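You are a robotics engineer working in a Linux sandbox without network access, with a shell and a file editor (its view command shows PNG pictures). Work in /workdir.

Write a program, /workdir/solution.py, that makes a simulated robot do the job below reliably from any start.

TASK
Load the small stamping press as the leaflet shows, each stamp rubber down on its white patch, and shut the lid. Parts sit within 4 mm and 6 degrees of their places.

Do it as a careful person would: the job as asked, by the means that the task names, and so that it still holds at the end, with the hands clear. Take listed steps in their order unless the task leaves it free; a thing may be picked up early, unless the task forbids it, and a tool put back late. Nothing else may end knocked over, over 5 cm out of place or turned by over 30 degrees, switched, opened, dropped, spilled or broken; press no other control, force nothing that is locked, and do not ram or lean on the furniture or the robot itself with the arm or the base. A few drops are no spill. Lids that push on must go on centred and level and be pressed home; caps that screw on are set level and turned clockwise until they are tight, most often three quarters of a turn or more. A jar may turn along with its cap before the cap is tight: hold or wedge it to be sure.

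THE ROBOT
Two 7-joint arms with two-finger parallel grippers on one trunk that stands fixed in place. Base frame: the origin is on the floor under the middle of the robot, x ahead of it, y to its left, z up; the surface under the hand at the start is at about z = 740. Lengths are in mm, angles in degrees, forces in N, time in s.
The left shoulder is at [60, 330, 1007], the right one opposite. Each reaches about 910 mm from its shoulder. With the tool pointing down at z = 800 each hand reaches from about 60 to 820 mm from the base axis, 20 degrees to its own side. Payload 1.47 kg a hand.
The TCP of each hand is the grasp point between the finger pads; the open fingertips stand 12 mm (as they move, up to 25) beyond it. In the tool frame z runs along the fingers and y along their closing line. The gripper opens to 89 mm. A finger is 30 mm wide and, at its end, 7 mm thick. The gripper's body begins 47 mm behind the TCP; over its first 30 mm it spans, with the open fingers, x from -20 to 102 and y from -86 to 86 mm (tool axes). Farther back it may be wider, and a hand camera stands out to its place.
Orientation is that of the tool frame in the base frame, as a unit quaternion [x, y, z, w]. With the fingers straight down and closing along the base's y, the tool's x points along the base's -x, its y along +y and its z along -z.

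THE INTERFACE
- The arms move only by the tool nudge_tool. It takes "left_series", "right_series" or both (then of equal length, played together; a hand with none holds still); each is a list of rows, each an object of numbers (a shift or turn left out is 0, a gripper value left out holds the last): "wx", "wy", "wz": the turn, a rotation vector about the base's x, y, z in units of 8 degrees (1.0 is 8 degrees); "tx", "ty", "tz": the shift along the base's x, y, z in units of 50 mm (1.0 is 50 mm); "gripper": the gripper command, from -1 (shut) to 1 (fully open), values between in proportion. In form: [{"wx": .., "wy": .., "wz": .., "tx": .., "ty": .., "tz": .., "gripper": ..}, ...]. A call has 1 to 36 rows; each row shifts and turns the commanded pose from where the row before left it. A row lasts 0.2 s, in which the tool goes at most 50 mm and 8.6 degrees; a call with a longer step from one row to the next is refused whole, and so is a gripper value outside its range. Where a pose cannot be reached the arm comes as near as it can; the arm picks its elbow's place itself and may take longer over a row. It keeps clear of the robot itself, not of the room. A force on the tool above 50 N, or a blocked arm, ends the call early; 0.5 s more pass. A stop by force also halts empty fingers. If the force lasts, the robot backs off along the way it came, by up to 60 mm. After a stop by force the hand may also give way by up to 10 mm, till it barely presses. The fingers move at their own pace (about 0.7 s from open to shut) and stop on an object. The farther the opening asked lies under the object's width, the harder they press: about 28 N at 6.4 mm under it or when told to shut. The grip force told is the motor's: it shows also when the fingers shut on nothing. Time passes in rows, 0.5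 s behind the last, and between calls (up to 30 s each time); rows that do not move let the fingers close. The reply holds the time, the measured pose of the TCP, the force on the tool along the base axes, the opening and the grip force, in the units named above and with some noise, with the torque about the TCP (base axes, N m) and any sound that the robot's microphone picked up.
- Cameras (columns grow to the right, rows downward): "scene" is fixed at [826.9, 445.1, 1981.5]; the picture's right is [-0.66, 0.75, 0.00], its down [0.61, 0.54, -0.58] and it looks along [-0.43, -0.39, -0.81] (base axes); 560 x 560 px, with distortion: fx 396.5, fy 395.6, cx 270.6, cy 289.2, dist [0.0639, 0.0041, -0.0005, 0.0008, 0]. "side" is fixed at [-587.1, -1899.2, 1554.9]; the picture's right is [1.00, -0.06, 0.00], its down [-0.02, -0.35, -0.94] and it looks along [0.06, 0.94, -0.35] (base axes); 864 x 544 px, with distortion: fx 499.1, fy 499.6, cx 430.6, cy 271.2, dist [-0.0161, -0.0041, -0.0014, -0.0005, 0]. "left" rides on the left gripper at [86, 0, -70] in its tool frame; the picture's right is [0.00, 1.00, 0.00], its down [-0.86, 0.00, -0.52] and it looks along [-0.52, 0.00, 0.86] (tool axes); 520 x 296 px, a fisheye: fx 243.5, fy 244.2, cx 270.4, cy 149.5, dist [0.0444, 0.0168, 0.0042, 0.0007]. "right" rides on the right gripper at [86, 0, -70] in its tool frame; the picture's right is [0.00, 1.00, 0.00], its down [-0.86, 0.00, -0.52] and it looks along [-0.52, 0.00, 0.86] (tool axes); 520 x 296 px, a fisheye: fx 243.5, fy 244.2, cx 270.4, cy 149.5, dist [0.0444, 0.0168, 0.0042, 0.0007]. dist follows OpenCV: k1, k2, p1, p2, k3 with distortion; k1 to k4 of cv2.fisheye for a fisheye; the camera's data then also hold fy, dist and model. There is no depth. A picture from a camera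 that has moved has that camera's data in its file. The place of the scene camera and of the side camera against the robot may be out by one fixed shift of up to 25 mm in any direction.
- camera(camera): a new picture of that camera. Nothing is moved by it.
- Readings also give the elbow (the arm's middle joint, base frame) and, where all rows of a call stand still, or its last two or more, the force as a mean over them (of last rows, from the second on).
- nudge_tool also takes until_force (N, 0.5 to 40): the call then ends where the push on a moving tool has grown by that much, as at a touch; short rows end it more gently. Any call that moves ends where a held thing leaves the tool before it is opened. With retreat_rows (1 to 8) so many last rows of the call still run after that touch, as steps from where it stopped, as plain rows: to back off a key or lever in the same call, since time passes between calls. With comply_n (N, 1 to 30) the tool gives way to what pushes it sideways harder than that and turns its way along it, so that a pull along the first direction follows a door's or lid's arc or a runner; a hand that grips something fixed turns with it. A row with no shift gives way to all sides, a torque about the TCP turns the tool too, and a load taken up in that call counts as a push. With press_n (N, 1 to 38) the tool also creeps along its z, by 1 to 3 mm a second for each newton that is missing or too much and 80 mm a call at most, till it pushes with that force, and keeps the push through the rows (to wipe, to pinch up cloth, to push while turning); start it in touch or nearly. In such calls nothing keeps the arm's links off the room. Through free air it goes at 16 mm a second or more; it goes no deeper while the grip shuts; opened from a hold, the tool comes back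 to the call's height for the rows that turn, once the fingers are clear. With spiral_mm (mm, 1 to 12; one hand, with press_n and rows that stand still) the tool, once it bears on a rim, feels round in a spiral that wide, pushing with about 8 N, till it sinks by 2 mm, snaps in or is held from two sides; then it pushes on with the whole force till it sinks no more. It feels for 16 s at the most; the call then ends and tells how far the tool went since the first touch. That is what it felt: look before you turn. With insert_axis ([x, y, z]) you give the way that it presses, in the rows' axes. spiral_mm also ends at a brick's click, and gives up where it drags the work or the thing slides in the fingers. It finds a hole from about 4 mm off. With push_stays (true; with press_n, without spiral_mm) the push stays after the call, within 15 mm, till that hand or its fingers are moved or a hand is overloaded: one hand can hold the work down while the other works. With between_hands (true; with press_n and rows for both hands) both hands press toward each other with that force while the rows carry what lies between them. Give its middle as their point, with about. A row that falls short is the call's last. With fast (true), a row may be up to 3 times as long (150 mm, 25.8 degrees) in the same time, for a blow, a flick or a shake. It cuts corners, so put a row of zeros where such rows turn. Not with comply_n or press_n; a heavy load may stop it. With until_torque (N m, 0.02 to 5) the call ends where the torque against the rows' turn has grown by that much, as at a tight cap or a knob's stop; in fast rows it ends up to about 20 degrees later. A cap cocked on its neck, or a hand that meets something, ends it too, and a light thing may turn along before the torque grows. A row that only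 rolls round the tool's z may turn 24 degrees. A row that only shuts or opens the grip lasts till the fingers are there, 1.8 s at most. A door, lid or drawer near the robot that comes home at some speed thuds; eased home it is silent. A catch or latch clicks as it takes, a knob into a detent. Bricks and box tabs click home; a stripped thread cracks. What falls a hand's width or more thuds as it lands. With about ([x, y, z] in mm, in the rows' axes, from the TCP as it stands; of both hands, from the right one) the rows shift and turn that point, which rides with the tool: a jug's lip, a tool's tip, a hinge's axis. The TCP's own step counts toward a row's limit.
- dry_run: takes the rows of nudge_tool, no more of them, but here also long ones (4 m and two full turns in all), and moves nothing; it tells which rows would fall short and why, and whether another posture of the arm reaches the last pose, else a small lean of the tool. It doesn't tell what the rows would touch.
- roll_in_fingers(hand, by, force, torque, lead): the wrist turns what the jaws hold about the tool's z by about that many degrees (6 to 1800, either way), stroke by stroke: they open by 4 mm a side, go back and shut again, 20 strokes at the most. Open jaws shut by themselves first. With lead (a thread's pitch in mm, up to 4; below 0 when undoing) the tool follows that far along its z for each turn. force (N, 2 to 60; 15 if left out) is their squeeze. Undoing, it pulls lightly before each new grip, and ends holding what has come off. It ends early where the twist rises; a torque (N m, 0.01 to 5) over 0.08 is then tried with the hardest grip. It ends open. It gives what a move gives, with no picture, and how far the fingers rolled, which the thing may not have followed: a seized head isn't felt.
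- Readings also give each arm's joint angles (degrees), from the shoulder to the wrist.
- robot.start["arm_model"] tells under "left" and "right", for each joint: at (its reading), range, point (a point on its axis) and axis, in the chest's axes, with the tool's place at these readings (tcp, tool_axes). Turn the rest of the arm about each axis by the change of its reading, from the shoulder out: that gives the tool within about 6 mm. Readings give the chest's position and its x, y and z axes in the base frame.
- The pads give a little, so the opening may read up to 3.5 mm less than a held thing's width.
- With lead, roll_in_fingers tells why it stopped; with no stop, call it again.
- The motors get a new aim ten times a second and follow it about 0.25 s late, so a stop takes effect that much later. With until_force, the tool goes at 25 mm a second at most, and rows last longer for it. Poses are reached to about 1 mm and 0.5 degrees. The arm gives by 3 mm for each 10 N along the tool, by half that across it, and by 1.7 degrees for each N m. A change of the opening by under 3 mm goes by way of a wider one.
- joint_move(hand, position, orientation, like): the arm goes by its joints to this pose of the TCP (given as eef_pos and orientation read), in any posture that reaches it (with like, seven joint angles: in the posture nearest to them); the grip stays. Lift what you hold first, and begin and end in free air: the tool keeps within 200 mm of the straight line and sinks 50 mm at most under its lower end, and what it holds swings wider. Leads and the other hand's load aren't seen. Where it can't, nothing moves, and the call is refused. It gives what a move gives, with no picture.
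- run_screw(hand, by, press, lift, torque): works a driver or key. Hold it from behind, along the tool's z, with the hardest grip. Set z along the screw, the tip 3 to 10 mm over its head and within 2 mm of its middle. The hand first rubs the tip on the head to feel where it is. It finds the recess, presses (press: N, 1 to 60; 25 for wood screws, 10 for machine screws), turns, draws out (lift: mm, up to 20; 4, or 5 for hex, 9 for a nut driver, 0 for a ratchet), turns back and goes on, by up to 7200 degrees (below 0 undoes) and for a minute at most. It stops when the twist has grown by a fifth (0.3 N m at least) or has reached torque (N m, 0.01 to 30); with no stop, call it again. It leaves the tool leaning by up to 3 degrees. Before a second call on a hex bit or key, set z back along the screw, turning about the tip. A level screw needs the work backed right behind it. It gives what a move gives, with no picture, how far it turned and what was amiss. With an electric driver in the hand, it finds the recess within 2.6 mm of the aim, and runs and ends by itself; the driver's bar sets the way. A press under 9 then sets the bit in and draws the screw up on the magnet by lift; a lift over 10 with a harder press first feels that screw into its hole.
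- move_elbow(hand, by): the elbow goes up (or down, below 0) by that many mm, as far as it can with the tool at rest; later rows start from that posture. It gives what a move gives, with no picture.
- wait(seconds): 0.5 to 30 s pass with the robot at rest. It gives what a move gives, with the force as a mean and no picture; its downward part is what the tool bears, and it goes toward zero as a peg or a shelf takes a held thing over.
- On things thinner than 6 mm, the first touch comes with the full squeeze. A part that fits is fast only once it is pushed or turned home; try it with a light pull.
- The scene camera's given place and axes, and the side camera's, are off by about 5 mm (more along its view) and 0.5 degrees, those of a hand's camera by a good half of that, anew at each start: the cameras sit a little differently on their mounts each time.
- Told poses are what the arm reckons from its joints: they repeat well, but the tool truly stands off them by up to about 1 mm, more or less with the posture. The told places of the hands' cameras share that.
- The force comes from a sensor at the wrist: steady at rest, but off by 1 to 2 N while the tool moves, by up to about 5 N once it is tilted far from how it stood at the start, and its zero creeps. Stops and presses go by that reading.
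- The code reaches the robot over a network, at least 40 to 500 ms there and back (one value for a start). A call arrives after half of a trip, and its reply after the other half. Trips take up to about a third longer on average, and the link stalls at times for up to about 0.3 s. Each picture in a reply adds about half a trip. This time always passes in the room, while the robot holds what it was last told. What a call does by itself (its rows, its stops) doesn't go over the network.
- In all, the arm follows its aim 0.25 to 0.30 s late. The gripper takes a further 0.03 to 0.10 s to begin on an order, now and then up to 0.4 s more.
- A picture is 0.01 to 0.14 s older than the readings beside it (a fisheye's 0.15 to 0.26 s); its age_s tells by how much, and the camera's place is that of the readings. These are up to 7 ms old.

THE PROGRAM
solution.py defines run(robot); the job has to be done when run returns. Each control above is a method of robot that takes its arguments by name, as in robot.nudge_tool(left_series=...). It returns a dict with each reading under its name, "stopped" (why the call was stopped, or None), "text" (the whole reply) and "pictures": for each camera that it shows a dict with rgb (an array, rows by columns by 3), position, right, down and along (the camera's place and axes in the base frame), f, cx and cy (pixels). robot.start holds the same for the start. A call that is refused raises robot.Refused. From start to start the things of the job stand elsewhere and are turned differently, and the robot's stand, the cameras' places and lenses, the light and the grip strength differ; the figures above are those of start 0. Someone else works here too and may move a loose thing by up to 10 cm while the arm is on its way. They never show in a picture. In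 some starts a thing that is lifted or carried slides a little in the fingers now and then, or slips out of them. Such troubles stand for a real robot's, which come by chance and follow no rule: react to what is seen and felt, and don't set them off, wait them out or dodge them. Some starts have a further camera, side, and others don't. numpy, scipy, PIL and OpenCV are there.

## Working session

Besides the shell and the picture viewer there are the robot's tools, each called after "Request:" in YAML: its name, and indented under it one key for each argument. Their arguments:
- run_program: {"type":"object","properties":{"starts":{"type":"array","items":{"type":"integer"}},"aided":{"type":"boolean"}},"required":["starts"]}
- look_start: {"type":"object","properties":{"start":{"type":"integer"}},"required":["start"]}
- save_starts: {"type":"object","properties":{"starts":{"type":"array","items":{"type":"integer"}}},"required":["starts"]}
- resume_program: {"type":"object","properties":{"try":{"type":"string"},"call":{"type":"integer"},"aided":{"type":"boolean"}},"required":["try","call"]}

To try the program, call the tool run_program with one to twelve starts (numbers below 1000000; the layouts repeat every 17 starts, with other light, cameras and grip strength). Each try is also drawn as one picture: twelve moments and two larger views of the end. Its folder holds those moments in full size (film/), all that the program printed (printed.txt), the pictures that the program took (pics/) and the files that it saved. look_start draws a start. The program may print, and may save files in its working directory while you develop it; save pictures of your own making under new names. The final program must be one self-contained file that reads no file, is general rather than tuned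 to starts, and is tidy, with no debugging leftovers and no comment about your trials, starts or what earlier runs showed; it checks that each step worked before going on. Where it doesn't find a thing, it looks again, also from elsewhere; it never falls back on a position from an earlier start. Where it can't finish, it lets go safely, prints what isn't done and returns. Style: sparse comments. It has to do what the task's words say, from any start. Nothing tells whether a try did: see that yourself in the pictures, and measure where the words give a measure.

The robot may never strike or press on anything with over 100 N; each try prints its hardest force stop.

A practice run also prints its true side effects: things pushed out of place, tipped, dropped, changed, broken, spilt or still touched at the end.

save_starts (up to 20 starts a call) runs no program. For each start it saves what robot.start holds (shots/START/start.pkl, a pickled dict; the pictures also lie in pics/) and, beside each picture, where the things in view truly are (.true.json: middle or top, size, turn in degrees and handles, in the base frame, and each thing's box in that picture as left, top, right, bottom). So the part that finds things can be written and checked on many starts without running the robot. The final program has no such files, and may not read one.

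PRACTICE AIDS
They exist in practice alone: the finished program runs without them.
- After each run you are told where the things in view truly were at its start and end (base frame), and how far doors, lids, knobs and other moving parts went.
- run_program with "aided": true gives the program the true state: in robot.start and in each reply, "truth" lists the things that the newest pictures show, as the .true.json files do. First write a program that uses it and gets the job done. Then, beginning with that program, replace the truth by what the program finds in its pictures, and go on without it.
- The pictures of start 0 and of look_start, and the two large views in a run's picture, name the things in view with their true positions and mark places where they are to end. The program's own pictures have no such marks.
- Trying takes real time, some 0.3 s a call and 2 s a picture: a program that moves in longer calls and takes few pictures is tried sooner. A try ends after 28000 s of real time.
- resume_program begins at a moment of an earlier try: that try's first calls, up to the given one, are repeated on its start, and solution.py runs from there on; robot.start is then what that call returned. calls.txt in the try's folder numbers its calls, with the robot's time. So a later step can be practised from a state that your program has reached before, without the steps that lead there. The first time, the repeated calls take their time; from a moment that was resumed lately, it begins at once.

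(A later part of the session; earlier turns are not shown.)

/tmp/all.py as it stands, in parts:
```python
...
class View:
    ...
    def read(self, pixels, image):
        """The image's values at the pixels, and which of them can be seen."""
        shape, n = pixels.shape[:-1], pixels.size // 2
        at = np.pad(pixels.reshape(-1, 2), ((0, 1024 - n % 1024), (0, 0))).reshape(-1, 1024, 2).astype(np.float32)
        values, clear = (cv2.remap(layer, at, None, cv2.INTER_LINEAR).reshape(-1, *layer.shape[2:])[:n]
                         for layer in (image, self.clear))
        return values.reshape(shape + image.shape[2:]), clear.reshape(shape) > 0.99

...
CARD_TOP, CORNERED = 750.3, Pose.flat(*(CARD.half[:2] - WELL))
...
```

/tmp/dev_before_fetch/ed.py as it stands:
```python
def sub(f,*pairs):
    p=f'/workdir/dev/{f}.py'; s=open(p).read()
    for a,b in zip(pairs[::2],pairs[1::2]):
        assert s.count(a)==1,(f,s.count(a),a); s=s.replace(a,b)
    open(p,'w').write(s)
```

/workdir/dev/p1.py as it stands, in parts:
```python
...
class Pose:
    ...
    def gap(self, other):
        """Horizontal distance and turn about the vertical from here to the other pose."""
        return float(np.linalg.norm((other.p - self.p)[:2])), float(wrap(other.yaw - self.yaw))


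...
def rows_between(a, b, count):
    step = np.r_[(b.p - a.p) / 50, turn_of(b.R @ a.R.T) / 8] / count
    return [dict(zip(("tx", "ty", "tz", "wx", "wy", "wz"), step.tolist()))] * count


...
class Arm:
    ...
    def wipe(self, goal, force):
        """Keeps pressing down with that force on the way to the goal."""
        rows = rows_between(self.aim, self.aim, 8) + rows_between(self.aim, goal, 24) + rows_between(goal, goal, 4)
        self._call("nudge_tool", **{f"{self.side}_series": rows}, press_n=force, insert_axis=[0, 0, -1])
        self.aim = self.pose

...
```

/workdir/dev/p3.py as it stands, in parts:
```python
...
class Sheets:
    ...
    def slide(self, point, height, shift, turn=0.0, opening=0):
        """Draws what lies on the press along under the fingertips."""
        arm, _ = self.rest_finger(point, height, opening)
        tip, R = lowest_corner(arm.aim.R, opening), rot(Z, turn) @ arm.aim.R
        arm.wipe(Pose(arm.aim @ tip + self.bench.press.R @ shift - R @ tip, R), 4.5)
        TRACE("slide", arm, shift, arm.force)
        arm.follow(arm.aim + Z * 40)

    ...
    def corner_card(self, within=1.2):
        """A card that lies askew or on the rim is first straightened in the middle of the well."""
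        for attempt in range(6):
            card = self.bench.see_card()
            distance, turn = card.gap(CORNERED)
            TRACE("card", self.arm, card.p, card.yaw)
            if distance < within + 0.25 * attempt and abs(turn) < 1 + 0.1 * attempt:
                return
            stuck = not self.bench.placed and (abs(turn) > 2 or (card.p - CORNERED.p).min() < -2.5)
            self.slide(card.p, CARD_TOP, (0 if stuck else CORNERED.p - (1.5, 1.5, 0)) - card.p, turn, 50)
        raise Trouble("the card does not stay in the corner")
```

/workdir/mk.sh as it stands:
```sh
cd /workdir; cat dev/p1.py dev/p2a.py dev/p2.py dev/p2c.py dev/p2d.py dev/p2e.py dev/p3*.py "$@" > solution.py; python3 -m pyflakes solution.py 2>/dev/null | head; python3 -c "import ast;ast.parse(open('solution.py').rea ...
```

```bash
cd /workdir && cat dev/p3b.py dev/p3c.py
```

```text
# ---------------------------------------------------------------- the lid

class Lid:
    """A corner of each finger pinches the ends of the tab, which turns between them."""

    def __init__(self, bench):
        self.bench, self.arm, self.side, self.lean = bench, None, 1, 45

    def tool(self, angle):
        share = np.clip((120 - angle) / (120 - RAISED), 0, 1)
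        lean, ahead = 45 + share * (self.lean - 45), self.bench.press.R @ X * self.side
        x, z = cos(lean) * ahead + sin(lean) * Z, sin(lean) * ahead - cos(lean) * Z
        pinch = self.bench.lid_frame(angle) @ (TAB - 2.5 * X)
        return Pose(pinch + 11.5 * x - (tip_reach(48) - 3.5) * z, np.c_[x, np.cross(z, x), z])

    def arc(self, start, end):
        return [self.tool(angle) for angle in np.linspace(start, end, int(abs(end - start) / 5) + 2)[1:]]

    def angle_in(self, view):
        """Open, shut or None, by where the tab shows."""
        for angle in (0.0, OPEN):
            values, seen = view.sample(self.bench.lid_frame(angle) @ (TAB + plane((0, 0), (2, 18), 2, 0)), teal(view))
            TRACE("tab", view.arm, angle, float(seen.mean()), float((values * seen).mean()))
            if (values * seen).mean() > 0.4:
                return angle
        return None

    def see(self):
        for view in self.bench.press_views():
            angle = self.angle_in(view)
            if angle is not None:
                self.set(angle)
                return angle
        raise Trouble("the lid's tab is not to be seen")

    def set(self, angle):
        self.bench.lid_angle = angle
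        self.bench.set_press(self.bench.press)

    def take(self, end, leans=(45,), hindrance=lambda arm, q: 0):
        """Takes hold of the tab in the way that suits a swing to that angle best."""
        start, options = self.bench.lid_angle, []
        for arm, self.side, self.lean in itertools.product((self.bench.left, self.bench.right), (1, -1), leans):
            if self.side < 0 or self.lean > 0:
                plan = arm.plan([self.tool(start) + Z * 50, self.tool(start)] + self.arc(start, end)[::-4][::-1], 62)
                if plan:
                    options.append((plan[0] + hindrance(arm, plan[2]), plan[1], arm, self.side, self.lean))
        if not options:
            raise Trouble("the lid is out of reach")
        _, q, self.arm, self.side, self.lean = min(options, key=lambda option: option[0])
        self.arm.grip(62)
        self.arm.travel(self.tool(start) + Z * 50, q)
        self.bench.track_press(self.arm.look())
        self.arm.follow(self.tool(start) + Z * 25, speed=60)
        self.arm.trim(self.tool(start) + Z * 25)
        self.arm.follow(self.tool(start), speed=10, guard=3)
        TRACE("tab", self.arm, self.side, self.lean, self.arm.pose.p - self.tool(start).p)
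        if np.linalg.norm(self.arm.pose.p - self.tool(start).p) > 3 or self.arm.grip(45) < 46.2:
            self.release()
            raise Miss("the fingers got no hold of the lid's tab")

    def swing(self, end):
        """Slows down near either end."""
        start = self.bench.lid_angle
        first, last = np.clip((start, end), 6, OPEN - 6)
        stop = (self.arm.follow(*self.arc(start, first), speed=20, guard=10)
                or self.arm.follow(*self.arc(first, last), speed=60))
        for guard in () if stop else (3, 5, 8):
            self.arm.follow(self.tool(end + 2 * np.sign(end - last)), speed=5, guard=guard)
            if self.arm.pose.p[2] < self.tool(end).p[2] + 1 or end == RAISED:
                break
        TRACE("swing", self.arm, end, stop, self.arm.pose.p - self.tool(end).p)
        self.set(end)
        if stop or self.arm.opening < 46.2:
            self.release()
            raise Miss("the lid did not follow")

    def release(self):
        self.arm.grip(62)
        self.arm.follow(self.arm.aim + Z * 60, speed=60)
        self.arm.busy = False

    def turn_to(self, end):
        for _ in range(4):
            if self.see() == end:
                return
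            with suppress(Miss):
                self.take(end)
                self.swing(end)
                self.release()
        if self.see() != end:
            raise Trouble("the lid does not turn")

    @contextmanager
    def raised(self, point):
        """Holds the lid up so that the other hand can work around the point."""
        def hindrance(arm, q):
            other = arm.other
            tools = [Pose(np.r_[point[:2], 790], outward(other, point, lean) @ rot(Z, turn) @ DOWN)
                     for lean in (0, 20) for turn in range(0, 360, 90)]
            return sum(other.plan([tool, tool + Z * 60], 89, arm.body(q) + (0, 0, 0, 30)) is None for tool in tools)

        self.turn_to(OPEN)
        self.take(RAISED, (45, 15, -25), hindrance)
        self.swing(RAISED)
        self.arm.busy = True
        try:
            yield
        finally:
            self.arm.other.let_go()
            self.arm.other.park()
            with suppress(Miss):
                self.swing(OPEN)
                self.release()
            self.turn_to(OPEN)


# ---------------------------------------------------------------- the magnets and stamps

class Parts:
    def __init__(self, bench, lid):
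        self.bench, self.lid = bench, lid
        self.known, self.placed, self.mistaken, self.last_seen = [], bench.placed, [], {}
        for view in bench.overview:
            if view.arm is bench.left:
                self.spot(view, view.onto(view.centre, TABLE), 320)
        pointed = [part for part in self.known if part.kind in (HEART, BUTTERFLY)]
        if pointed:
            self.last_seen = dict.fromkeys(KINDS, max(pointed, key=lambda p: p.score).pose)
        for part in self.known:
            part.pose = self.as_before(part.kind, part.pose)
        TRACE("known", bench.left, [(p.kind.name[2:7], round(p.score, 2), *p.pose.p[:2].round().tolist()) for p in self.known])

    # what lies where

    def as_before(self, kind, pose):
        """Of the poses that look the same, the one that keeps a stamp's top side."""
        return kind.like(pose, self.last_seen.get(kind, pose))

    def loose(self, kind=None):
        return [part for part in self.known if part not in self.placed.values() and kind in (None, part.kind)]

    def goal(self, place):
        return self.bench.press @ self.bench.card @ place.pose

    def aside(self, place):
        """A magnet comes down this far beside its place, so as not to land on the card, and then slides up to it."""
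        return self.bench.press.R @ np.abs(place.pose.R[:, 1]) * 3 * (place.kind is MAGNET)

    def in_well(self, point):
        return (np.abs(self.bench.press.inv @ point)[:2] < FRAME).all()

    def from_lid(self, points):
        return np.min([Column(box.corners()).beside(points) for box in self.bench.lid_boxes(OPEN)], 0)

    def covered(self, part, margin=2.0):
        on_lid = part.pose.p[2] > RIM + 2
        return not on_lid and self.from_lid(part.corners()).min() < margin

    def columns(self, without=None):
        """What the fingers have to keep clear of."""
        press = self.bench.press
        boxes = [Box(press @ Pose.flat(*(side * (FRAME + WELL) / 2), RIM - 8), (*np.where(side, 8, FRAME), 8))
                 for side in np.r_[np.eye(2), -np.eye(2)]]
        boxes += [self.bench.room["tray"], *(self.bench.lid_boxes(OPEN) if self.bench.lid_angle == OPEN else ())]
        return [Column(thing.corners()) for thing in boxes + self.known if thing and thing is not without]

    def look_alike(self, kind, points):
        """Whether the points meet the leaflet's pictures, the napkins or the lid's teal tab."""
        tab = self.bench.lid_boxes(self.bench.lid_angle)[1] if kind is MAGNET else None
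        boxes = self.bench.room["leaflet"], self.bench.room["tray"], tab
        return any(box.distance(points).min() < 2 for box in boxes if box)

    def spot(self, view, near, radius):
        """Notes the missing parts that the view shows."""
        near = np.r_[near[:2], TABLE + 8]
        for kind in dict.fromkeys(place.kind for place in PLACES if place not in self.placed):
            for score, pose in kind.spot(view, near, radius, 1.75)[:10]:
                if self.look_alike(kind, np.linspace(pose.p + 4 * Z, view.camera().p, 150)):
                    continue
                if any(k is kind and np.linalg.norm(pose.p - p) < 12 for k, p in self.mistaken):
                    continue
                rivals = [part for part in self.known if part.pose.gap(pose)[0] < 16]
                if all(score > part.score for part in rivals):
                    self.known = [part for part in self.known if part not in rivals]
                    self.known.append(Part(kind, self.as_before(kind, pose), score))
        for kind in KINDS:
            for part in sorted(self.loose(kind), key=lambda p: -p.score)[6 if kind is MAGNET else 2:]:
                self.known.remove(part)

    def look_around(self, point, turn=180):
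        view = self.bench.look_over(point, turn, 260)
        if view is not None:
            self.spot(view, point, 230)
            TRACE("around", view.arm, point[:2], [(p.kind.name[2:7], round(p.score, 2), *p.pose.p[:2].round().tolist()) for p in self.loose() if p.score < 1])

    def close_views(self, part, turn):
        """Two pictures from either side of the part."""
        point, options = part.pose.p, []
        for rank, arm in enumerate(self.bench.arms_for(point)):
            for lean, flip in itertools.product((0, 20, 35), (0, 180)):
                if not options or min(option[0] for option in options) > 2 * rank + lean / 20:
                    R = outward(arm, point, lean) @ rot(Z, part.pose.yaw + turn + flip) @ DOWN
                    tools = [Pose(point + R @ vec(-22, side, -75), R) for side in (-45, 45)]
                    plan = arm.plan(tools, 89)
                    if plan:
                        options.append((plan[0] + 2 * rank + lean / 20, arm, plan[1], tools))
        if not options:
            return None
        _, arm, q, tools = min(options, key=lambda option: option[0])
        arm.travel(tools[0], q)
        first = arm.look()
        arm.follow(tools[1])
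        return [first, arm.look()]

    def inspect(self, part):
        """Measures the part and its neighbours from close by; forgets what is not there."""
        for turn in (0, 50, -70):
            views, tray = self.close_views(part, turn), self.bench.room["tray"]
            if views and self.in_well(part.pose.p):
                self.bench.track_press(views[1])
            if views and tray and tray.distance(part.pose.p) < 50:
                self.bench.room["tray"] = fit_tray(views, [tray.pose])
            found = views and locate(views, part.kind, part.pose, 30)
            TRACE("inspect", views and views[0].arm, part.kind.name, found and (found[0].p, round(found[0].yaw), found[0].R[2], round(found[1], 2)))
            if found:
                break
        if not found or self.look_alike(part.kind, found[0].p) or any(
                other.pose.gap(found[0])[0] < 6 for other in self.placed.values() if other is not part):
            self.known.remove(part)
            return False
        part.blocked = part.blocked if part.pose.gap(found[0])[0] < 5 else ()
        part.pose, part.score = levelled(found[0]), 1.0
        for other in self.loose():
            if other is not part and other.score < 1 and other.pose.gap(part.pose)[0] < 65:
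                found = locate(views, other.kind, other.pose, 15)
                if found and found[0].gap(part.pose)[0] > 6:
                    other.pose, other.score = levelled(found[0]), 1.0
                elif other.score < 0.7:
                    self.known.remove(other)
        return True

    def find(self, kind):
        """A loose part of that kind, freshly measured."""
        def promise(part):
            return part.score >= 0.65, not self.covered(part, 20), self.in_well(part.pose.p), part.score

        rounds = [self.bench.press.p]
        rounds += [vec(x, y, 0) for x, y in ((620, 220), (580, 430), (420, 280), (720, 60), (430, 20))]
        spots, self.mistaken = [*rounds, "lid", vec(740, 380, 0), vec(560, -220, 0), "again", *rounds], []
        for step in range(40):
            if self.loose(kind):
                part = max(self.loose(kind), key=promise)
                likely = part.score > 0.65
                if self.inspect(part):
                    return part
                self.mistaken.append((kind, part.pose.p))
                if likely:
                    self.look_around(part.pose.p)
            elif not spots:
                break
            elif not isinstance(spot := spots.pop(0), str):
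                self.look_around(spot, 180 if step % 2 else 110)
            elif spot == "lid":
                self.uncover()
            else:
                self.mistaken = []
        raise Trouble(f"{kind.name} is not to be found")

    @cached_property
    def bare(self):
        points = plane((530, 150), (250, 350), 5, TABLE)
        return points[np.any([plain(view, points) for view in self.bench.overview], 0)]

    def clearings(self, near):
        """Free spots of the bench, the nearest first."""
        room = [Column(box.corners()) for box in self.bench.room.values() if box] + self.columns()
        gaps = [column.beside(self.bare) for column in room] + [self.from_lid(self.bare) - 10]
        spots = self.bare[np.min(gaps, 0) > 50]
        spots = spots[np.argsort(np.linalg.norm((spots - near)[:, :2], axis=1))]
        for _ in range(14):
            if len(spots):
                yield spots[0]
                spots = spots[np.linalg.norm(spots - spots[0], axis=1) > 70]

    # moving one part

    def plan(self, part, goals, grips=None):
        """The handiest way to bring the part to one of the goals, or None. The fingers swing wide as they let go."""
        columns, options, best = self.columns(part), [], (np.inf, None)
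        if part.pose.p[2] > RIM + 2:
            columns = [column for column in columns if column.top > part.pose.p[2]]
        for grip in grips or part.grips():
            fingers, take = finger_points(grip.width + 5), part.pose @ grip.tool
            spare = min([9] + [column.distance(take @ fingers) for column in columns])
            risk = 15 * part.risk(take @ fingers)
            for goal in goals if spare > -0.5 else ():
                gap, swing = (min([9] + [column.distance(goal @ grip.tool @ points) for column in columns])
                              for points in (fingers, finger_points(grip.width + 14)))
                if gap > 0:
                    cost = (grip.cost + risk + max(0, 5 - spare) / 2 + max(0, 2 - gap) + max(0, 1 - swing)
                            + abs(part.pose.gap(goal)[1]) / 360)
                    opening = grip.width + 5 + np.clip(2 * spare - 3, 0, 0 if part.blocked else 4)
                    options.append((cost, grip, goal, opening))
        for cost, grip, goal, opening in sorted(options, key=lambda option: option[0]):
            if cost > best[0] - 0.3:
                break
            take, put, height = part.pose @ grip.tool, goal @ grip.tool, self.carry_height(part.pose.p, goal.p)
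            for rank, arm in enumerate(self.bench.arms_for(part.pose.p)):
                plan = arm.plan([take + Z * 40, take, *carried(take, put, grip, height), put, put + Z * 45], opening)
                if plan and cost + plan[0] + rank < best[0]:
                    best = cost + plan[0] + rank, Move(arm, plan[1], grip, goal, opening, height)
        return best[1]

    def carry_height(self, start, end):
        """As low as the way allows."""
        tall = [box for box in self.bench.room.values() if box and box.top > LID_TOP + 6]
        for height in (max(783, start[2] + 15), 835):
            way = np.linspace(np.r_[start[:2], height], np.r_[end[:2], height], 30)
            if all(d.min() >= min(42, d[0] - 2, d[-1] - 2) for d in (box.distance(way) for box in tall)):
                return height
        return 900

    @staticmethod
    def refit(view, part):
        """The part's pose in one picture, or None if it is not about where it was."""
        pose, share = fit_marks([view], part.pose, part.kind.marks, (4, 4, 0, 0, 0, 4), (5, 3, 2))
        TRACE("refit", view.arm, part.kind.name, share, *part.pose.gap(pose))
        return pose if share > 0.5 else None

    def pick(self, part, move):
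        """Returns the tool's pose at the grip."""
        arm, grip, take = move.arm, move.grip, part.pose @ move.grip.tool
        arm.grip(move.opening)
        arm.travel(take + Z * 40, move.q)
        view = arm.look()
        with_press = self.in_well(part.pose.p) and self.bench.track_press(view)
        pose = self.refit(view, part)
        part.doubted = not part.doubted and (pose is None or part.pose.gap(pose)[0] > 3.5)
        if part.doubted:
            raise Miss(f"{part.kind.name} is no longer there")
        if with_press and pose:
            take = pose @ grip.tool
        arm.follow(take + Z * 20, speed=60)
        arm.trim(take + Z * 20)
        if arm.follow(take + Z * 9, speed=12, guard=2) or arm.touch(-Z * 18, speed=5) is not None:
            floor = arm.pose.p[2] + part.kind.tip_gap - take.p[2]
        else:
            floor = 0.0
        TRACE("down", arm, floor, grip.width, move.opening, grip.cost)
        if floor < 4.5:
            take += Z * min(max(floor, -1.5), floor / 2 + 1)
            arm.follow(take, speed=15)
            if -4.5 < arm.grip(0) - grip.width < 2.5:
                arm.loaded = True
                TRACE("held", arm)
                return take
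            arm.grip(move.opening)
        part.blocked += (take @ finger_points(move.opening),)
        arm.follow(arm.aim + Z * 45, speed=60)
        raise Miss(f"the fingers got no hold of {part.kind.name}")

    def hold_check(self, part, move, stop):
        arm = move.arm
        if stop or arm.opening < move.grip.width - 5:
            TRACE("lost", arm, stop)
            last = arm.pose @ move.grip.tool.inv
            part.pose = Pose.flat(*last.p[:2], TABLE + 8, last.yaw)
            self.last_seen[part.kind], arm.loaded = part.pose, arm.opening >= move.grip.width - 5
            arm.let_go()
            raise Miss(f"{part.kind.name} slipped from the fingers")

    def set_down(self, part, move, put, unsure, aside=0.0):
        """Lets the part go where it touches down. Returns False, still holding it, if it touches much too early."""
        arm = move.arm
        if arm.follow(put + aside + Z * unsure, speed=15, guard=2) and arm.opening > move.grip.width - 5:
            return False
        for force in (1.5, 2.5, 3.5):
            arm.touch(Z * (put.p[2] - 5 - arm.aim.p[2]), speed=3, force=force)
            if arm.pose.p[2] < put.p[2] + 1.2:
                break
        TRACE("landed", arm, arm.force)
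        if np.any(aside):
            arm.follow(arm.aim + (put.p - arm.aim.p) * (1, 1, 0), speed=3, guard=2)
        TRACE("put", arm, arm.pose.p - put.p, arm.force)
        self.hold_check(part, move, None)
        part.pose, part.blocked = Pose(arm.pose.p, put.R) @ move.grip.tool.inv, ()
        self.last_seen[part.kind] = part.pose
        arm.grip(arm.opening + 5)
        arm.loaded = False
        arm.follow(arm.aim + Z * 12, speed=20)
        arm.follow(arm.aim + Z * 38, speed=100)
        return True

    def shift(self, part, move, aside=0.0):
        """Within the well, one picture places both the part and the press, so that its errors cancel."""
        arm, grip, in_press = move.arm, move.grip, self.in_well(move.goal.p)
        relative, brought = self.bench.press.inv @ move.goal, not self.in_well(part.pose.p)
        take, put = self.pick(part, move), move.goal @ grip.tool
        lifted, hover = carried(take, put, grip, move.height)
        self.hold_check(part, move, arm.follow(take + Z * 8, speed=20, guard=15))
        self.hold_check(part, move, arm.follow(lifted, hover, speed=120))
        free = True
        if in_press:
            if brought:
                free = self.bench.track_press(arm.look()) and move.goal.gap(self.bench.press @ relative)[0] < 15
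            TRACE("hover", arm, free)
            put = self.bench.press @ relative @ grip.tool
        if free:
            self.hold_check(part, move, arm.follow(put + aside + Z * 20, speed=40))
            arm.trim(put + aside + Z * 20)
            if self.set_down(part, move, put, 6 if in_press else 14, aside):
                part.pose.p[2] = move.goal.p[2] if in_press else part.pose.p[2]
                return
        self.hold_check(part, move, arm.follow(hover, lifted, speed=120))
        if not self.set_down(part, move, take, 6):
            arm.let_go()
        self.bench.see_press()
        raise Miss(f"the place for {part.kind.name} was not free")

    # moving parts out of awkward places

    def set_aside(self, part, near, suits=lambda moved: True):
        for spot in self.clearings(near):
            lying = rot(Z, part.pose.yaw) @ rot(X, 90 * np.sign(part.pose.R[2, 1]) * part.on_side)
            goals = [Pose(spot + Z * (6 if part.on_side else 4), rot(Z, turn) @ lying) for turn in (0, 90, -90)]
            move = self.plan(part, goals, part.grips(by_the_end=True))
            if move and suits(move.goal):
                self.shift(part, move)
                return True
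        return False

    def topple(self, part):
        """Tips a magnet that lies on its side so far that it falls flat when let go."""
        side = np.sign(part.pose.R[2, 1])
        for spot in self.clearings(part.pose.p):
            goals = [Pose(spot + Z * 7.5, rot(Z, yaw) @ rot(X, side * 35)) for yaw in range(0, 360, 45)]
            move = not part.blocked and self.plan(part, goals, [part.grip(90 + 90 * side, 0, -10)])
            if move:
                self.shift(part, move)
                part.pose = Pose.flat(*part.pose.p[:2], part.pose.p[2] - 3.5, part.pose.yaw)
                return True
        return self.set_aside(part, vec(480, 250, 0))

    def uncover(self):
        """Moves away what lies under the open lid."""
        hidden = [part.pose.p for part in self.loose() if self.covered(part, 30)]
        point = np.mean(hidden or [self.bench.lid_boxes(OPEN)[1].pose.p], 0)
        with suppress(Miss), self.lid.raised(point):
            self.mistaken = []
            self.look_around(point)
            self.look_around(self.bench.lid_frame(OPEN) @ (0.75 * TAB), 150)
            for _ in range(10):
                hidden = [part for part in self.loose() if self.covered(part, 30)]
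                if not hidden:
                    break
                part = max(hidden, key=lambda p: (-len(p.blocked), p.score))
                with suppress(Miss):
                    if self.inspect(part) and self.covered(part, 30) and not self.set_aside(part, part.pose.p):
                        self.known.remove(part)
                        self.mistaken.append((part.kind, part.pose.p))

    # the places

    def sits(self, part, place, within):
        """Measured both from the card and from the press."""
        card, goal = self.bench.press @ self.bench.card, self.goal(place)
        distance, turn = np.abs([true.gap(part.kind.like(part.pose, true))
                                 for true in (card @ place.pose, self.bench.press @ CORNERED @ place.pose)]).max(0)
        over_card = Box(card + Z * CARD_TOP, (*CARD.half[:2], 20))
        overlap = -over_card.distance(part.corners()).min() if part.kind is MAGNET else 0
        TRACE("sits", None, part.kind.name, distance, turn, part.pose.p[2] - goal.p[2], overlap)
        return (distance < within and turn < 1.5 * within and overlap < 1.8
                and not part.tilted and abs(part.pose.p[2] - goal.p[2]) < 3)

    def check(self, view, part, place, within):
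        pose = self.refit(view, part)
        part.pose = pose or part.pose
        return (pose and self.sits(part, place, within)) or (self.inspect(part) and self.sits(part, place, within))

    def fill(self, place):
        for attempt in range(12):
            try:
                part = self.find(place.kind)
                turns = (0, 180) if place.kind is MAGNET else (0,)
                goals = [self.goal(place) @ Pose.flat(0, 0, 0, turn) for turn in turns]
                awkward = self.covered(part) or part.on_side or part.tilted or part.blocked
                move = not awkward and self.plan(part, goals)
                if move:
                    self.shift(part, move, self.aside(place))
                    view = move.arm.look()
                    self.bench.track_press(view)
                    if self.check(view, part, place, min(2.7 + 0.15 * attempt, 3.3)):
                        self.placed[place] = part
                        return
                elif not self.covered(part) and (self.topple(part) if part.on_side else self.relay(part, goals)):
                    continue
                elif self.covered(part, 30):
                    self.uncover()
                else:
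                    raise Trouble(f"{place.kind.name} cannot be brought to its place")
            except Miss:
                TRACE("miss", None, str(sys.exc_info()[1]))
                continue
        raise Trouble(f"{place.kind.name} does not stay in its place")

    def relay(self, part, goals):
        """Puts the part where it can be gripped anew, perhaps by the other hand."""
        def suits(pose):
            known, self.known = self.known, [other for other in self.known if other is not part]
            move, self.known = self.plan(Part(part.kind, pose), goals), known
            return move is not None

        return self.set_aside(part, vec(460, (part.pose.p[1] + goals[0].p[1]) / 2, 0), suits)

    def load(self, places):
        for within in (3.0, 3.2, 3.4, 3.7):
            for place in places:
                if place not in self.placed:
                    self.fill(place)
            view = self.bench.see_press()
            for place, part in list(self.placed.items()):
                if not self.check(view, part, place, within):
                    del self.placed[place]
            if len(self.placed) == len(places):
                return
        raise Trouble("the parts do not stay in their places")


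def run(robot):
    bench = Bench(robot)
    lid = Lid(bench)
    steps = ["opening the lid", "foam pad", "grid sheet", "card", "magnets", "stamps", "shutting the lid"]
    TRACE("start", bench)
    try:
        bench.survey()
        sheets = Sheets(bench)
        lid.turn_to(OPEN)
        steps.pop(0)
        for sheet in (PAD, GRID, CARD):
            sheets.load(sheet)
            steps.pop(0)
        parts = Parts(bench, lid)
        parts.load(PLACES[:4])
        sheets.corner_card(2.2)
        steps.pop(0)
        parts.load(PLACES)
        steps.pop(0)
        lid.turn_to(0.0)
        print("The press is loaded and shut.")
    except (Trouble, robot.Refused) as trouble:
        print(f"Not done: {', '.join(steps)} ({trouble}).")
    for arm in (bench.left, bench.right):
        with suppress(Trouble, robot.Refused):
            arm.let_go()
```

```bash
cd /workdir && ls runs | tail -20; for d in $(ls -d runs/042*); do echo $d; grep -E "card|slide|DROP|OK|TROUBLE" $d/trace.txt | tail -20; done; cat dev/r_drag.py dev/ed.py
```

```text
039_start113
039_start114
039_start115
039_start116
039_start117
040_start118
040_start119
040_start120
040_start121
040_start122
040_start123
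041_start118
041_start119
041_start120
041_start122
041_start123
042_start118
042_start120
042_start122
042_start124
runs/042_start118
OK the foam pad
OK the grid sheet
DROP the card 0.96 [ 37.7  -4.4 919.6]
284 miss the card slipped from the fingers  r o0.0
290 card [17.4  8.7  0. ] 1.2  r o88.8
312 slide [-36.9 -28.2  -0. ] [-0.1  0.7  4.8]  r o50.2 |lilac  [-12.  -14.8 750. ] y0 t0
317 card [-12.4 -14.4  -0. ] -0.36  r o88.8 |lilac  [-13.  -15.1 750. ] y0 t0
334 slide [-7.1 -5.1  0. ] [-0.7  0.8  4.1]  r o50.2 |lilac  [-16.3 -18.2 750. ] y0 t0
338 card [-16.2 -17.7   0. ] 0.19  r o88.8
355 slide [-3.3 -1.8 -0. ] [-0.2  1.1  5.1]  r o50.5 |lilac  [-18.5 -17.7 750. ] y0 t0
360 card [-18.1 -17.6  -0. ] 0.13  r o88.8
OK the card
runs/042_start120
223 slide [-20.  -0.  -0.] [-3.1  1.5  4.9]  l o0.0 |thick  [ -1.5   0.7 746. ] y0 t0 |cut-ou [ 67.1  52.4 529. ] y119 t0
OK the foam pad
OK the grid sheet
DROP the card 1.03 [ 10.7 -16.1 953.8]
381 miss the card slipped from the fingers  r o0.0
439 card [ 35.9 -10.1   0. ] -11.2  r o88.7
465 slide [-35.9  10.1  -0. ] [-0.9 -0.6  2.8]  r o50.0 |lilac  [  7.6  -1.2 750. ] y-7 t0
470 card [ 8.3 -1.1  0. ] -6.7  r o88.7
490 slide [-8.3  1.1 -0. ] [-1.6  0.5  4.8]  r o50.4 |lilac  [  1.8  -1.  750. ] y-5 t0
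495 card [ 2.7 -0.6  0. ] -4.6  r o88.7
515 slide [-2.7  0.6 -0. ] [-1.1  0.8  4.3]  r o50.0 |lilac  [ -1.4  -1.5 750. ] y-4 t0
520 card [-0.8 -1.   0. ] -3.3  r o88.7
539 slide [ 0.8  1.  -0. ] [1.  0.3 4.2]  r o50.0 |lilac  [ -0.5  -1.1 750. ] y-3 t0
544 card [-0.2 -0.6  0. ] -2.8  r o88.7 |lilac  [ -1.   -0.2 750. ] y-3 t0
563 slide [ 0.2  0.6 -0. ] [-0.8  0.2  4.4]  r o50.0 |small  [  3.5   0.  749. ] y0 t0 |lilac  [ -1.4  -1.5 750. ] y-3 t0 |magnet [ -0.1   0.3 749. ] y0 t0
568 card [-1.1 -1.9  0. ] -2.7  r o88.7
586 slide [ 1.1  1.9 -0. ] [-0.1  0.2  5.4]  r o50.0
TROUBLE the card does not stay in the corner
runs/042_start122
OK the foam pad
OK the grid sheet
DROP the card 0.98 [ 47.  -15.4 922.8]
344 miss the card slipped from the fingers  r o0.0
352 card [26.9  1.1  0. ] 1.4  r o88.7
377 slide [-46.4 -20.6  -0. ] [-1.7  0.6  4.3]  r o49.9 |lilac  [ -1.3 -15.4 750. ] y0 t0
382 card [ -1.5 -14.8  -0. ] -0.42  r o88.7 |lilac  [ -2.1 -14.8 750. ] y0 t0
401 slide [-18.   -4.7   0. ] [-2.2  0.9  4.5]  r o49.9 |lilac  [-13.8 -18.2 750. ] y0 t0
407 card [-14.  -17.5  -0. ] -0.03  r o88.7 |lilac  [-14.6 -17.5 750. ] y0 t0
426 slide [-5.5 -2.   0. ] [-2.6  0.   4.1]  r o49.9 |lilac  [-15.2 -18.3 750. ] y0 t0 |magnet [ -1.3  -1.2 749. ] y0 t0
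432 card [-14.6 -17.6  -0. ] -0.02  r o88.7
450 slide [-4.9 -1.9  0. ] [-1.6  0.   5. ]  r o49.9 |small  [  3.5   0.  749. ] y0 t0 |lilac  [-16.  -17.7 750. ] y0 t0
456 card [-15.7 -17.5  -0. ] 0.01  r o88.7
475 slide [-3.8 -2.   0. ] [-2.5  0.3  3.9]  r o49.9
481 card [-16.5 -17.6  -0. ] -0.05  r o88.7
OK the card
runs/042_start124
OK the foam pad
OK the grid sheet
DROP the card 1.0 [ 26.3 -15.6 914.5]
280 miss the card slipped from the fingers  r o0.0
285 card [ 8.7 -8.5  0. ] -11.0  r o88.8
303 slide [-8.7  8.5 -0. ] [-1.1 -1.   4.1]  r o49.9 |lilac  [  1.5   1.  750. ] y-7 t0 |magnet [ -1.5   0.  749. ] y0 t0
307 card [ 1.1  1.1 -0. ] -6.8  r o88.8
326 slide [-1.1 -1.1  0. ] [-0.3  0.1  4.3]  r o49.9 |lilac  [  0.5   1.  750. ] y-6 t0
331 card [ 1.1  1.5 -0. ] -6.6  r o88.8
348 slide [-1.1 -1.5  0. ] [0.3 0.1 4.3]  r o49.9 |lilac  [  1.5   0.  750. ] y-6 t0
353 card [ 1.8  0.5 -0. ] -6.0  r o88.8
372 slide [-1.8 -0.5  0. ] [ 0.7 -0.9  4. ]  r o49.9 |lilac  [  0.5   2.  750. ] y-6 t0
376 card [ 1.1  1.4 -0. ] -5.7  r o88.8
394 slide [-1.1 -1.4  0. ] [ 1.3 -0.1  4.8]  r o49.9
399 card [ 1.1  0.5 -0. ] -5.3  r o88.8
418 slide [-1.1 -0.5  0. ] [-0.9 -1.1  4.9]  r o49.9
TROUBLE the card does not stay in the corner

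def _run(robot):
    b=resumed(robot,'037_start104'); s=Sheets(b); s.standing.remove(PAD); b.room.pop(PAD)
    b.left.parked=True
    def truth(v):
        t=[t for t in b.left.state['truth'] if 'foam' in t['name']][0]
        p=b.press.inv@Pose.flat(*t['centre'],t['yaw']); p=Pose.flat(*p.p,wrap(p.yaw,180)); say('pad',p.p,p.yaw,t['tilt']); return p
    for turn,h in ((180,260),(100,240),(260,240)):
        v=b.look_over(b.press.p,turn,h); say('track',b.track_press(v))
    for i in range(3):
        p=truth(v)
        s.slide(p.p,p.p[2]+2,-p.p*(1,1,0),-p.yaw)
        v=b.look_over(b.press.p,180,260); say('track',b.track_press(v))
    truth(v)
def sub(f,*pairs):
    p=f'/workdir/dev/{f}.py'; s=open(p).read()
    for a,b in zip(pairs[::2],pairs[1::2]):
        assert s.count(a)==1,(f,s.count(a),a); s=s.replace(a,b)
    open(p,'w').write(s)
```

```bash
cd /workdir && python3 - <<'E'
exec(open('dev/ed.py').read())
sub('p1','''        rows = rows_between(self.aim, self.aim, 8) + rows_between(self.aim, goal, 24) + rows_between(goal, goal, 4)
''','''        count = min(int(max(np.divide(np.abs(self.aim.gap(goal)), (2.0, 2.0)))) + 1, 24)
        rows = rows_between(self.aim, self.aim, 8) + rows_between(self.aim, goal, count) + rows_between(goal, goal, 4)
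''')
sub('p3','''            self.slide(card.p, CARD_TOP, (0 if stuck else CORNERED.p - (1.5, 1.5, 0)) - card.p, turn, 50)
''','''            self.slide(card.p, CARD_TOP, (0 if stuck else CORNERED.p - (3, 3, 0)) - card.p, turn * (1.3 if stuck else 1), 50)
''')
E
sh mk.sh dev/x3.py dev/x_drop.py
```

```text
(no output)
```

Request:
run_program:
  starts: [120,122,124,125]
  aided: true

```text
start 120: the program ran to its end; ended at 415 s after 232 calls; force stops 0; side effects: none; picture: runs/043_start120/film.png
truly, at the start (base frame, mm): small stamping press middle [651.0, 10.0, 749.0], turned 151.0 degrees; daisy rubber stamp middle [745.0, 362.0, 752.0], turned 90.0 degrees; butterfly rubber stamp middle [745.0, 298.0, 752.0], turned 90.0 degrees; star rubber stamp middle [746.0, 234.0, 752.0], turned 90.0 degrees; leaf rubber stamp middle [678.0, 370.0, 752.0], turned 90.0 degrees; heart rubber stamp middle [677.0, 322.0, 752.0], turned 90.0 degrees; greeting rubber stamp middle [678.0, 248.0, 752.0], turned 90.0 degrees; teal magnet middle [695.0, 438.0, 744.0], turned -176.0 degrees; teal magnet middle [804.0, 289.0, 744.0], turned 93.0 degrees; teal magnet middle [511.0, 318.0, 744.0], turned 170.0 degrees; teal magnet middle [562.0, 440.0, 744.0], turned -29.0 degrees; lilac card panel middle [636.0, -300.0, 803.0], turned -86.0 degrees; magnetic grid sheet middle [639.0, -340.0, 820.0], turned -86.0 degrees; thick foam pad middle [642.0, -380.0, 820.0], turned 94.0 degrees; small press lid middle [486.0, 103.0, 760.0], turned to 178.0 degrees (shut 0.0, open 178.0); sheet holder middle [639.0, -340.0, 756.0], turned -86.0 degrees
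truly, at the end (base frame, mm): small stamping press middle [652.0, 10.0, 749.0], turned 151.0 degrees; daisy rubber stamp middle [745.0, 362.0, 752.0], turned 90.0 degrees; butterfly rubber stamp middle [745.0, 298.0, 752.0], turned 90.0 degrees; star rubber stamp middle [746.0, 234.0, 752.0], turned 90.0 degrees; leaf rubber stamp middle [678.0, 370.0, 752.0], turned 90.0 degrees; heart rubber stamp middle [677.0, 322.0, 752.0], turned 90.0 degrees; greeting rubber stamp middle [678.0, 248.0, 752.0], turned 90.0 degrees; teal magnet middle [695.0, 438.0, 744.0], turned -176.0 degrees; teal magnet middle [804.0, 289.0, 744.0], turned 93.0 degrees; teal magnet middle [511.0, 318.0, 744.0], turned 170.0 degrees; teal magnet middle [562.0, 440.0, 744.0], turned -29.0 degrees; lilac card panel middle [677.0, 16.0, 750.0], turned 151.0 degrees; magnetic grid sheet middle [655.0, 7.0, 749.0], turned 151.0 degrees; thick foam pad middle [654.0, 8.0, 746.0], turned 151.0 degrees; small press lid middle [486.0, 103.0, 760.0], turned to 178.0 degrees (shut 0.0, open 178.0); press leaflet middle [905.0, 15.0, 873.0], turned -90.0 degrees
truly, parts that move: small press lid turns from 0 (shut) to 178 (open) degrees: 178 at the start, 178 to 178 on the way, 178 at the end
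fo1.1 gr1.3 li2.8 te390.5/y-57 te377.9/y20 te324.3/y-70 te257.3/y33 st229.2/y120 bu337.9/y135 da400.4/y120 gr183.5/y120 le221.5/y-80/t0 he293.5/y120 lid[178.0] 320miss

start 122: the program ran to its end; ended at 493 s after 237 calls; force stops 0; side effects: none; picture: runs/043_start122/film.png
truly, at the start (base frame, mm): small stamping press middle [501.0, -25.0, 749.0], turned 129.0 degrees; daisy rubber stamp middle [695.0, 362.0, 752.0], turned 90.0 degrees; butterfly rubber stamp middle [695.0, 298.0, 752.0], turned 90.0 degrees; star rubber stamp middle [696.0, 234.0, 752.0], turned 90.0 degrees; leaf rubber stamp middle [628.0, 370.0, 752.0], turned 90.0 degrees; heart rubber stamp middle [627.0, 322.0, 752.0], turned 90.0 degrees; greeting rubber stamp middle [628.0, 248.0, 752.0], turned 90.0 degrees; teal magnet middle [472.0, 434.0, 744.0], turned 150.0 degrees; teal magnet middle [580.0, 421.0, 744.0], turned -23.0 degrees; teal magnet middle [698.0, 107.0, 744.0], turned -117.0 degrees; teal magnet middle [438.0, 375.0, 744.0], turned -105.0 degrees; lilac card panel middle [581.0, -286.0, 803.0], turned -93.0 degrees; magnetic grid sheet middle [579.0, -326.0, 820.0], turned -93.0 degrees; thick foam pad middle [577.0, -366.0, 820.0], turned 87.0 degrees; small press lid middle [382.0, 122.0, 760.0], turned to 178.0 degrees (shut 0.0, open 178.0); sheet holder middle [579.0, -326.0, 756.0], turned -93.0 degrees
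truly, at the end (base frame, mm): small stamping press middle [501.0, -25.0, 749.0], turned 129.0 degrees; daisy rubber stamp middle [695.0, 362.0, 752.0], turned 90.0 degrees; butterfly rubber stamp middle [695.0, 298.0, 752.0], turned 90.0 degrees; star rubber stamp middle [696.0, 234.0, 752.0], turned 90.0 degrees; leaf rubber stamp middle [628.0, 370.0, 752.0], turned 90.0 degrees; heart rubber stamp middle [627.0, 322.0, 752.0], turned 90.0 degrees; greeting rubber stamp middle [628.0, 248.0, 752.0], turned 90.0 degrees; teal magnet middle [472.0, 434.0, 744.0], turned 150.0 degrees; teal magnet middle [580.0, 421.0, 744.0], turned -23.0 degrees; teal magnet middle [698.0, 107.0, 744.0], turned -117.0 degrees; lilac card panel middle [504.0, -29.0, 750.0], turned 119.0 degrees; magnetic grid sheet middle [503.0, -28.0, 749.0], turned 129.0 degrees; thick foam pad middle [504.0, -28.0, 746.0], turned 129.0 degrees; small press lid middle [382.0, 122.0, 760.0], turned to 178.0 degrees (shut 0.0, open 178.0); sheet holder middle [579.0, -326.0, 756.0], turned -93.0 degrees; press leaflet middle [861.0, 14.0, 873.0], turned -87.0 degrees
truly, parts that move: small press lid turns from 0 (shut) to 178 (open) degrees: 178 at the start, 178 to 178 on the way, 178 at the end
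fo0.8 gr0.4 li24.6/y-10 te306.4/y-66 te306.7/y-66 te270.8/y24 te184.6/y24 st309.5/y141 bu409.7/y156 da473.9/y141 gr246.2/y141 le422.7/y121 he353.2/y141 lid[178.0] 350miss

start 124: the program ran to its end; ended at 497 s after 235 calls; force stops 0; side effects: none; picture: runs/043_start124/film.png
truly, at the start (base frame, mm): small stamping press middle [678.0, -73.0, 749.0], turned -90.0 degrees; daisy rubber stamp middle [745.0, 262.0, 752.0], turned 90.0 degrees; butterfly rubber stamp middle [745.0, 198.0, 752.0], turned 90.0 degrees; star rubber stamp middle [746.0, 134.0, 752.0], turned 90.0 degrees; leaf rubber stamp middle [678.0, 270.0, 752.0], turned 90.0 degrees; heart rubber stamp middle [677.0, 222.0, 752.0], turned 90.0 degrees; greeting rubber stamp middle [678.0, 148.0, 752.0], turned 90.0 degrees; teal magnet middle [707.0, 355.0, 744.0], turned -148.0 degrees; teal magnet middle [523.0, 306.0, 744.0], turned -122.0 degrees; teal magnet middle [800.0, 170.0, 746.0], turned -96.0 degrees; teal magnet middle [552.0, 90.0, 751.0], turned 95.0 degrees; lilac card panel middle [639.0, -412.0, 803.0], turned -78.0 degrees; magnetic grid sheet middle [648.0, -451.0, 820.0], turned -78.0 degrees; thick foam pad middle [657.0, -490.0, 820.0], turned 102.0 degrees; stamp board middle [660.0, 200.0, 744.0], turned -90.0 degrees; small press lid middle [678.0, -262.0, 760.0], turned to 178.0 degrees (shut 0.0, open 178.0)
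truly, at the end (base frame, mm): small stamping press middle [678.0, -73.0, 749.0], turned -90.0 degrees; daisy rubber stamp middle [745.0, 262.0, 752.0], turned 90.0 degrees; butterfly rubber stamp middle [745.0, 198.0, 752.0], turned 90.0 degrees; star rubber stamp middle [746.0, 134.0, 752.0], turned 90.0 degrees; leaf rubber stamp middle [678.0, 270.0, 752.0], turned 90.0 degrees; heart rubber stamp middle [677.0, 222.0, 752.0], turned 90.0 degrees; greeting rubber stamp middle [678.0, 148.0, 752.0], turned 90.0 degrees; teal magnet middle [523.0, 306.0, 744.0], turned -122.0 degrees; teal magnet middle [800.0, 170.0, 746.0], turned -96.0 degrees; teal magnet middle [552.0, 90.0, 751.0], turned 95.0 degrees; lilac card panel middle [677.0, -70.0, 750.0], turned -83.0 degrees; magnetic grid sheet middle [678.0, -68.0, 749.0], turned -90.0 degrees; thick foam pad middle [677.0, -70.0, 746.0], turned -90.0 degrees; small press lid middle [678.0, -262.0, 760.0], turned to 178.0 degrees (shut 0.0, open 178.0); press leaflet middle [905.0, -85.0, 873.0], turned -90.0 degrees; stamp board middle [660.0, 200.0, 744.0], turned -90.0 degrees
truly, parts that move: small press lid turns from 0 (shut) to 178 (open) degrees: 178 at the start, 178 to 178 on the way, 178 at the end
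fo1.1 gr1.5 li25.1/y7 te202.4/y-6/t90 te255.7/y-6/t90 te255.4/y-85/t19 te214.4/y-85/t19 st231.4 bu280.3/y15 da294.7 gr216.1 le288.6/y-20 he274.9 lid[178.0] 280miss

start 125: the program ran to its end; ended at 386 s after 183 calls; force stops 0; side effects: none; picture: runs/043_start125/film.png
truly, at the start (base frame, mm): small stamping press middle [550.0, -2.0, 749.0], turned 92.0 degrees; daisy rubber stamp middle [745.0, 412.0, 752.0], turned 90.0 degrees; butterfly rubber stamp middle [745.0, 348.0, 752.0], turned 90.0 degrees; star rubber stamp middle [746.0, 284.0, 752.0], turned 90.0 degrees; leaf rubber stamp middle [678.0, 420.0, 752.0], turned 90.0 degrees; heart rubber stamp middle [677.0, 372.0, 752.0], turned 90.0 degrees; greeting rubber stamp middle [678.0, 298.0, 752.0], turned 90.0 degrees; teal magnet middle [619.0, 321.0, 752.0], turned -139.0 degrees; teal magnet middle [681.0, 517.0, 744.0], turned -50.0 degrees; teal magnet middle [581.0, 487.0, 744.0], turned 111.0 degrees; teal magnet middle [699.0, 100.0, 744.0], turned 105.0 degrees; lilac card panel middle [611.0, -245.0, 803.0], turned -67.0 degrees; magnetic grid sheet middle [627.0, -282.0, 820.0], turned -67.0 degrees; thick foam pad middle [642.0, -319.0, 820.0], turned 113.0 degrees; small press lid middle [544.0, 188.0, 760.0], turned to 178.0 degrees (shut 0.0, open 178.0); sheet holder middle [627.0, -282.0, 756.0], turned -67.0 degrees
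truly, at the end (base frame, mm): small stamping press middle [550.0, -2.0, 749.0], turned 92.0 degrees; daisy rubber stamp middle [745.0, 412.0, 752.0], turned 90.0 degrees; butterfly rubber stamp middle [745.0, 348.0, 752.0], turned 90.0 degrees; star rubber stamp middle [746.0, 284.0, 752.0], turned 90.0 degrees; leaf rubber stamp middle [678.0, 420.0, 752.0], turned 90.0 degrees; heart rubber stamp middle [677.0, 372.0, 752.0], turned 90.0 degrees; greeting rubber stamp middle [678.0, 298.0, 752.0], turned 90.0 degrees; teal magnet middle [619.0, 321.0, 752.0], turned -139.0 degrees; teal magnet middle [681.0, 517.0, 744.0], turned -50.0 degrees; teal magnet middle [581.0, 487.0, 744.0], turned 111.0 degrees; teal magnet middle [699.0, 100.0, 744.0], turned 105.0 degrees; lilac card panel middle [560.0, -84.0, 758.0], turned -66.0 degrees; magnetic grid sheet middle [550.0, -6.0, 749.0], turned 92.0 degrees; thick foam pad middle [549.0, -5.0, 746.0], turned 92.0 degrees; small press lid middle [544.0, 188.0, 760.0], turned to 178.0 degrees (shut 0.0, open 178.0); sheet holder middle [627.0, -282.0, 756.0], turned -67.0 degrees
truly, parts that move: small press lid turns from 0 (shut) to 178 (open) degrees: 178 at the start, 178 to 178 on the way, 178 at the end
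fo1.2 gr0.5 li62.2/y-158/t180 te264.5/y13 te238.8/y13 te187.8/y-77 te105.6/y-77 st331.3/y178 bu414.6/y-167 da507.3/y178 gr321.0/y178 le486.5/y158 he405.9/y178 lid[178.0] 282miss
```

```bash
cd /workdir && for d in $(ls -d runs/043*); do echo $d; grep -E "card|slide|DROP|OK|TROUBLE" $d/trace.txt | tail -16; done
```

```text
runs/043_start120
OK the foam pad
OK the grid sheet
DROP the card 0.91 [  4.9 -30.7 934.6]
320 miss the card slipped from the fingers  r o0.0
328 card [ 15.2 -17.4  -0. ] -0.01  r o88.7
349 slide [-36.2  -3.6   0. ] [-2.1  0.4  4.3]  r o50.0 |lilac  [-10.5 -18.1 750. ] y0 t0
354 card [ -9.9 -17.8  -0. ] 0.15  r o88.7
368 slide [-11.1  -3.2   0. ] [-2.8 -0.1  4.3]  r o50.0 |lilac  [-15.  -18.2 750. ] y0 t0
375 card [-14.1 -17.8  -0. ] 0.18  r o88.7
388 slide [-6.9 -3.2  0. ] [-3.2  0.   4.5]  r o50.0 |lilac  [-16.3 -17.9 750. ] y0 t0
394 card [-15.6 -18.   -0. ] 0.15  r o88.7
408 slide [-5.4 -3.   0. ] [-2.9 -0.3  4.4]  r o50.0 |small  [  3.5   0.  749. ] y0 t0
414 card [-15.9 -17.9  -0. ] 0.17  r o88.7
OK the card
runs/043_start122
OK the grid sheet
DROP the card 0.94 [ 16.9 -38.9 916.4]
350 miss the card slipped from the fingers  r o0.0
359 card [  5.1 -18.6   0. ] -14.8  r o88.7
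374 slide [-5.1 18.6 -0. ] [0.1 0.6 4.8]  r o49.9 |lilac  [  1.3  -5.9 754. ] y-14 t3 |magnet [ -0.9   1.  749. ] y0 t0
380 card [ 1.6 -3.4  0. ] -13.6  r o88.7 |lilac  [  1.1  -4.5 754. ] y-14 t3
396 slide [-1.6  3.4 -0. ] [-1.1  0.8  4.7]  r o49.9 |lilac  [ -1.2  -2.6 750. ] y-13 t0
403 card [-0.5 -1.5 -0. ] -13.3  r o88.7
419 slide [0.5 1.5 0. ] [1.4 0.  3.7]  r o49.9 |lilac  [ -0.6  -1.8 750. ] y-13 t0
425 card [-0.1 -0.4 -0. ] -12.9  r o88.7 |lilac  [ -0.7  -0.4 750. ] y-13 t0
443 slide [0.1 0.4 0. ] [-0.3  1.8  4.1]  r o49.9 |lilac  [ -3.4  -2.1 750. ] y-11 t0
449 card [-3.  -0.9 -0. ] -11.3  r o88.7
465 slide [3.  0.9 0. ] [1.4 0.  3.7]  r o49.9 |lilac  [ -2.1  -0.6 750. ] y-11 t0
471 card [-1.6 -0.  -0. ] -10.7  r o88.7
487 slide [1.6 0.  0. ] [ 1.3 -0.1  4.1]  r o49.9 |lilac  [ -1.5   0.2 750. ] y-10 t0
TROUBLE the card does not stay in the corner
runs/043_start124
OK the grid sheet
DROP the card 0.89 [ 39.  -20.4 943.8]
280 miss the card slipped from the fingers  r o0.0
366 card [15.4 17.8  0. ] 14.5  r o88.8
388 slide [-15.4 -17.8  -0. ] [ 1.7 -0.6  4.2]  r o50.4 |lilac  [  8.5   8.  754. ] y13 t4
393 card [9.7 6.7 0. ] 11.9  r o88.8
411 slide [-9.7 -6.7 -0. ] [-0.3 -2.   4.3]  r o50.4 |lilac  [  3.5   4.  750. ] y9 t0
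416 card [ 3.3  4.3 -0. ] 9.4  r o88.8 |magnet [ -1.5   0.  749. ] y0 t0
432 slide [-3.3 -4.3  0. ] [ 0.  -1.4  4.4]  r o50.4 |lilac  [  2.5   3.  750. ] y9 t0
437 card [ 2.6  3.1 -0. ] 8.7  r o88.8
452 slide [-2.6 -3.1  0. ] [-0.1 -1.9  4.5]  r o50.4 |lilac  [  0.5   1.  750. ] y8 t0
457 card [ 0.6  1.  -0. ] 7.5  r o88.8
472 slide [-0.6 -1.   0. ] [-0.1 -0.5  5.4]  r o49.9 |magnet [ -1.5   0.  748. ] y0 t0
477 card [ 0.8  0.6 -0. ] 7.2  r o88.8 |lilac  [  0.5   0.  750. ] y7 t0
492 slide [-0.8 -0.6  0. ] [ 0.7 -0.1  4.2]  r o50.4 |lilac  [ -0.5   0.  750. ] y7 t0
TROUBLE the card does not stay in the corner
runs/043_start125
OK the foam pad
OK the grid sheet
DROP the card 0.83 [ -6.6 -14.  961.7]
282 miss the card slipped from the fingers  r o0.0
TROUBLE the card's print is not to be seen in the press
```

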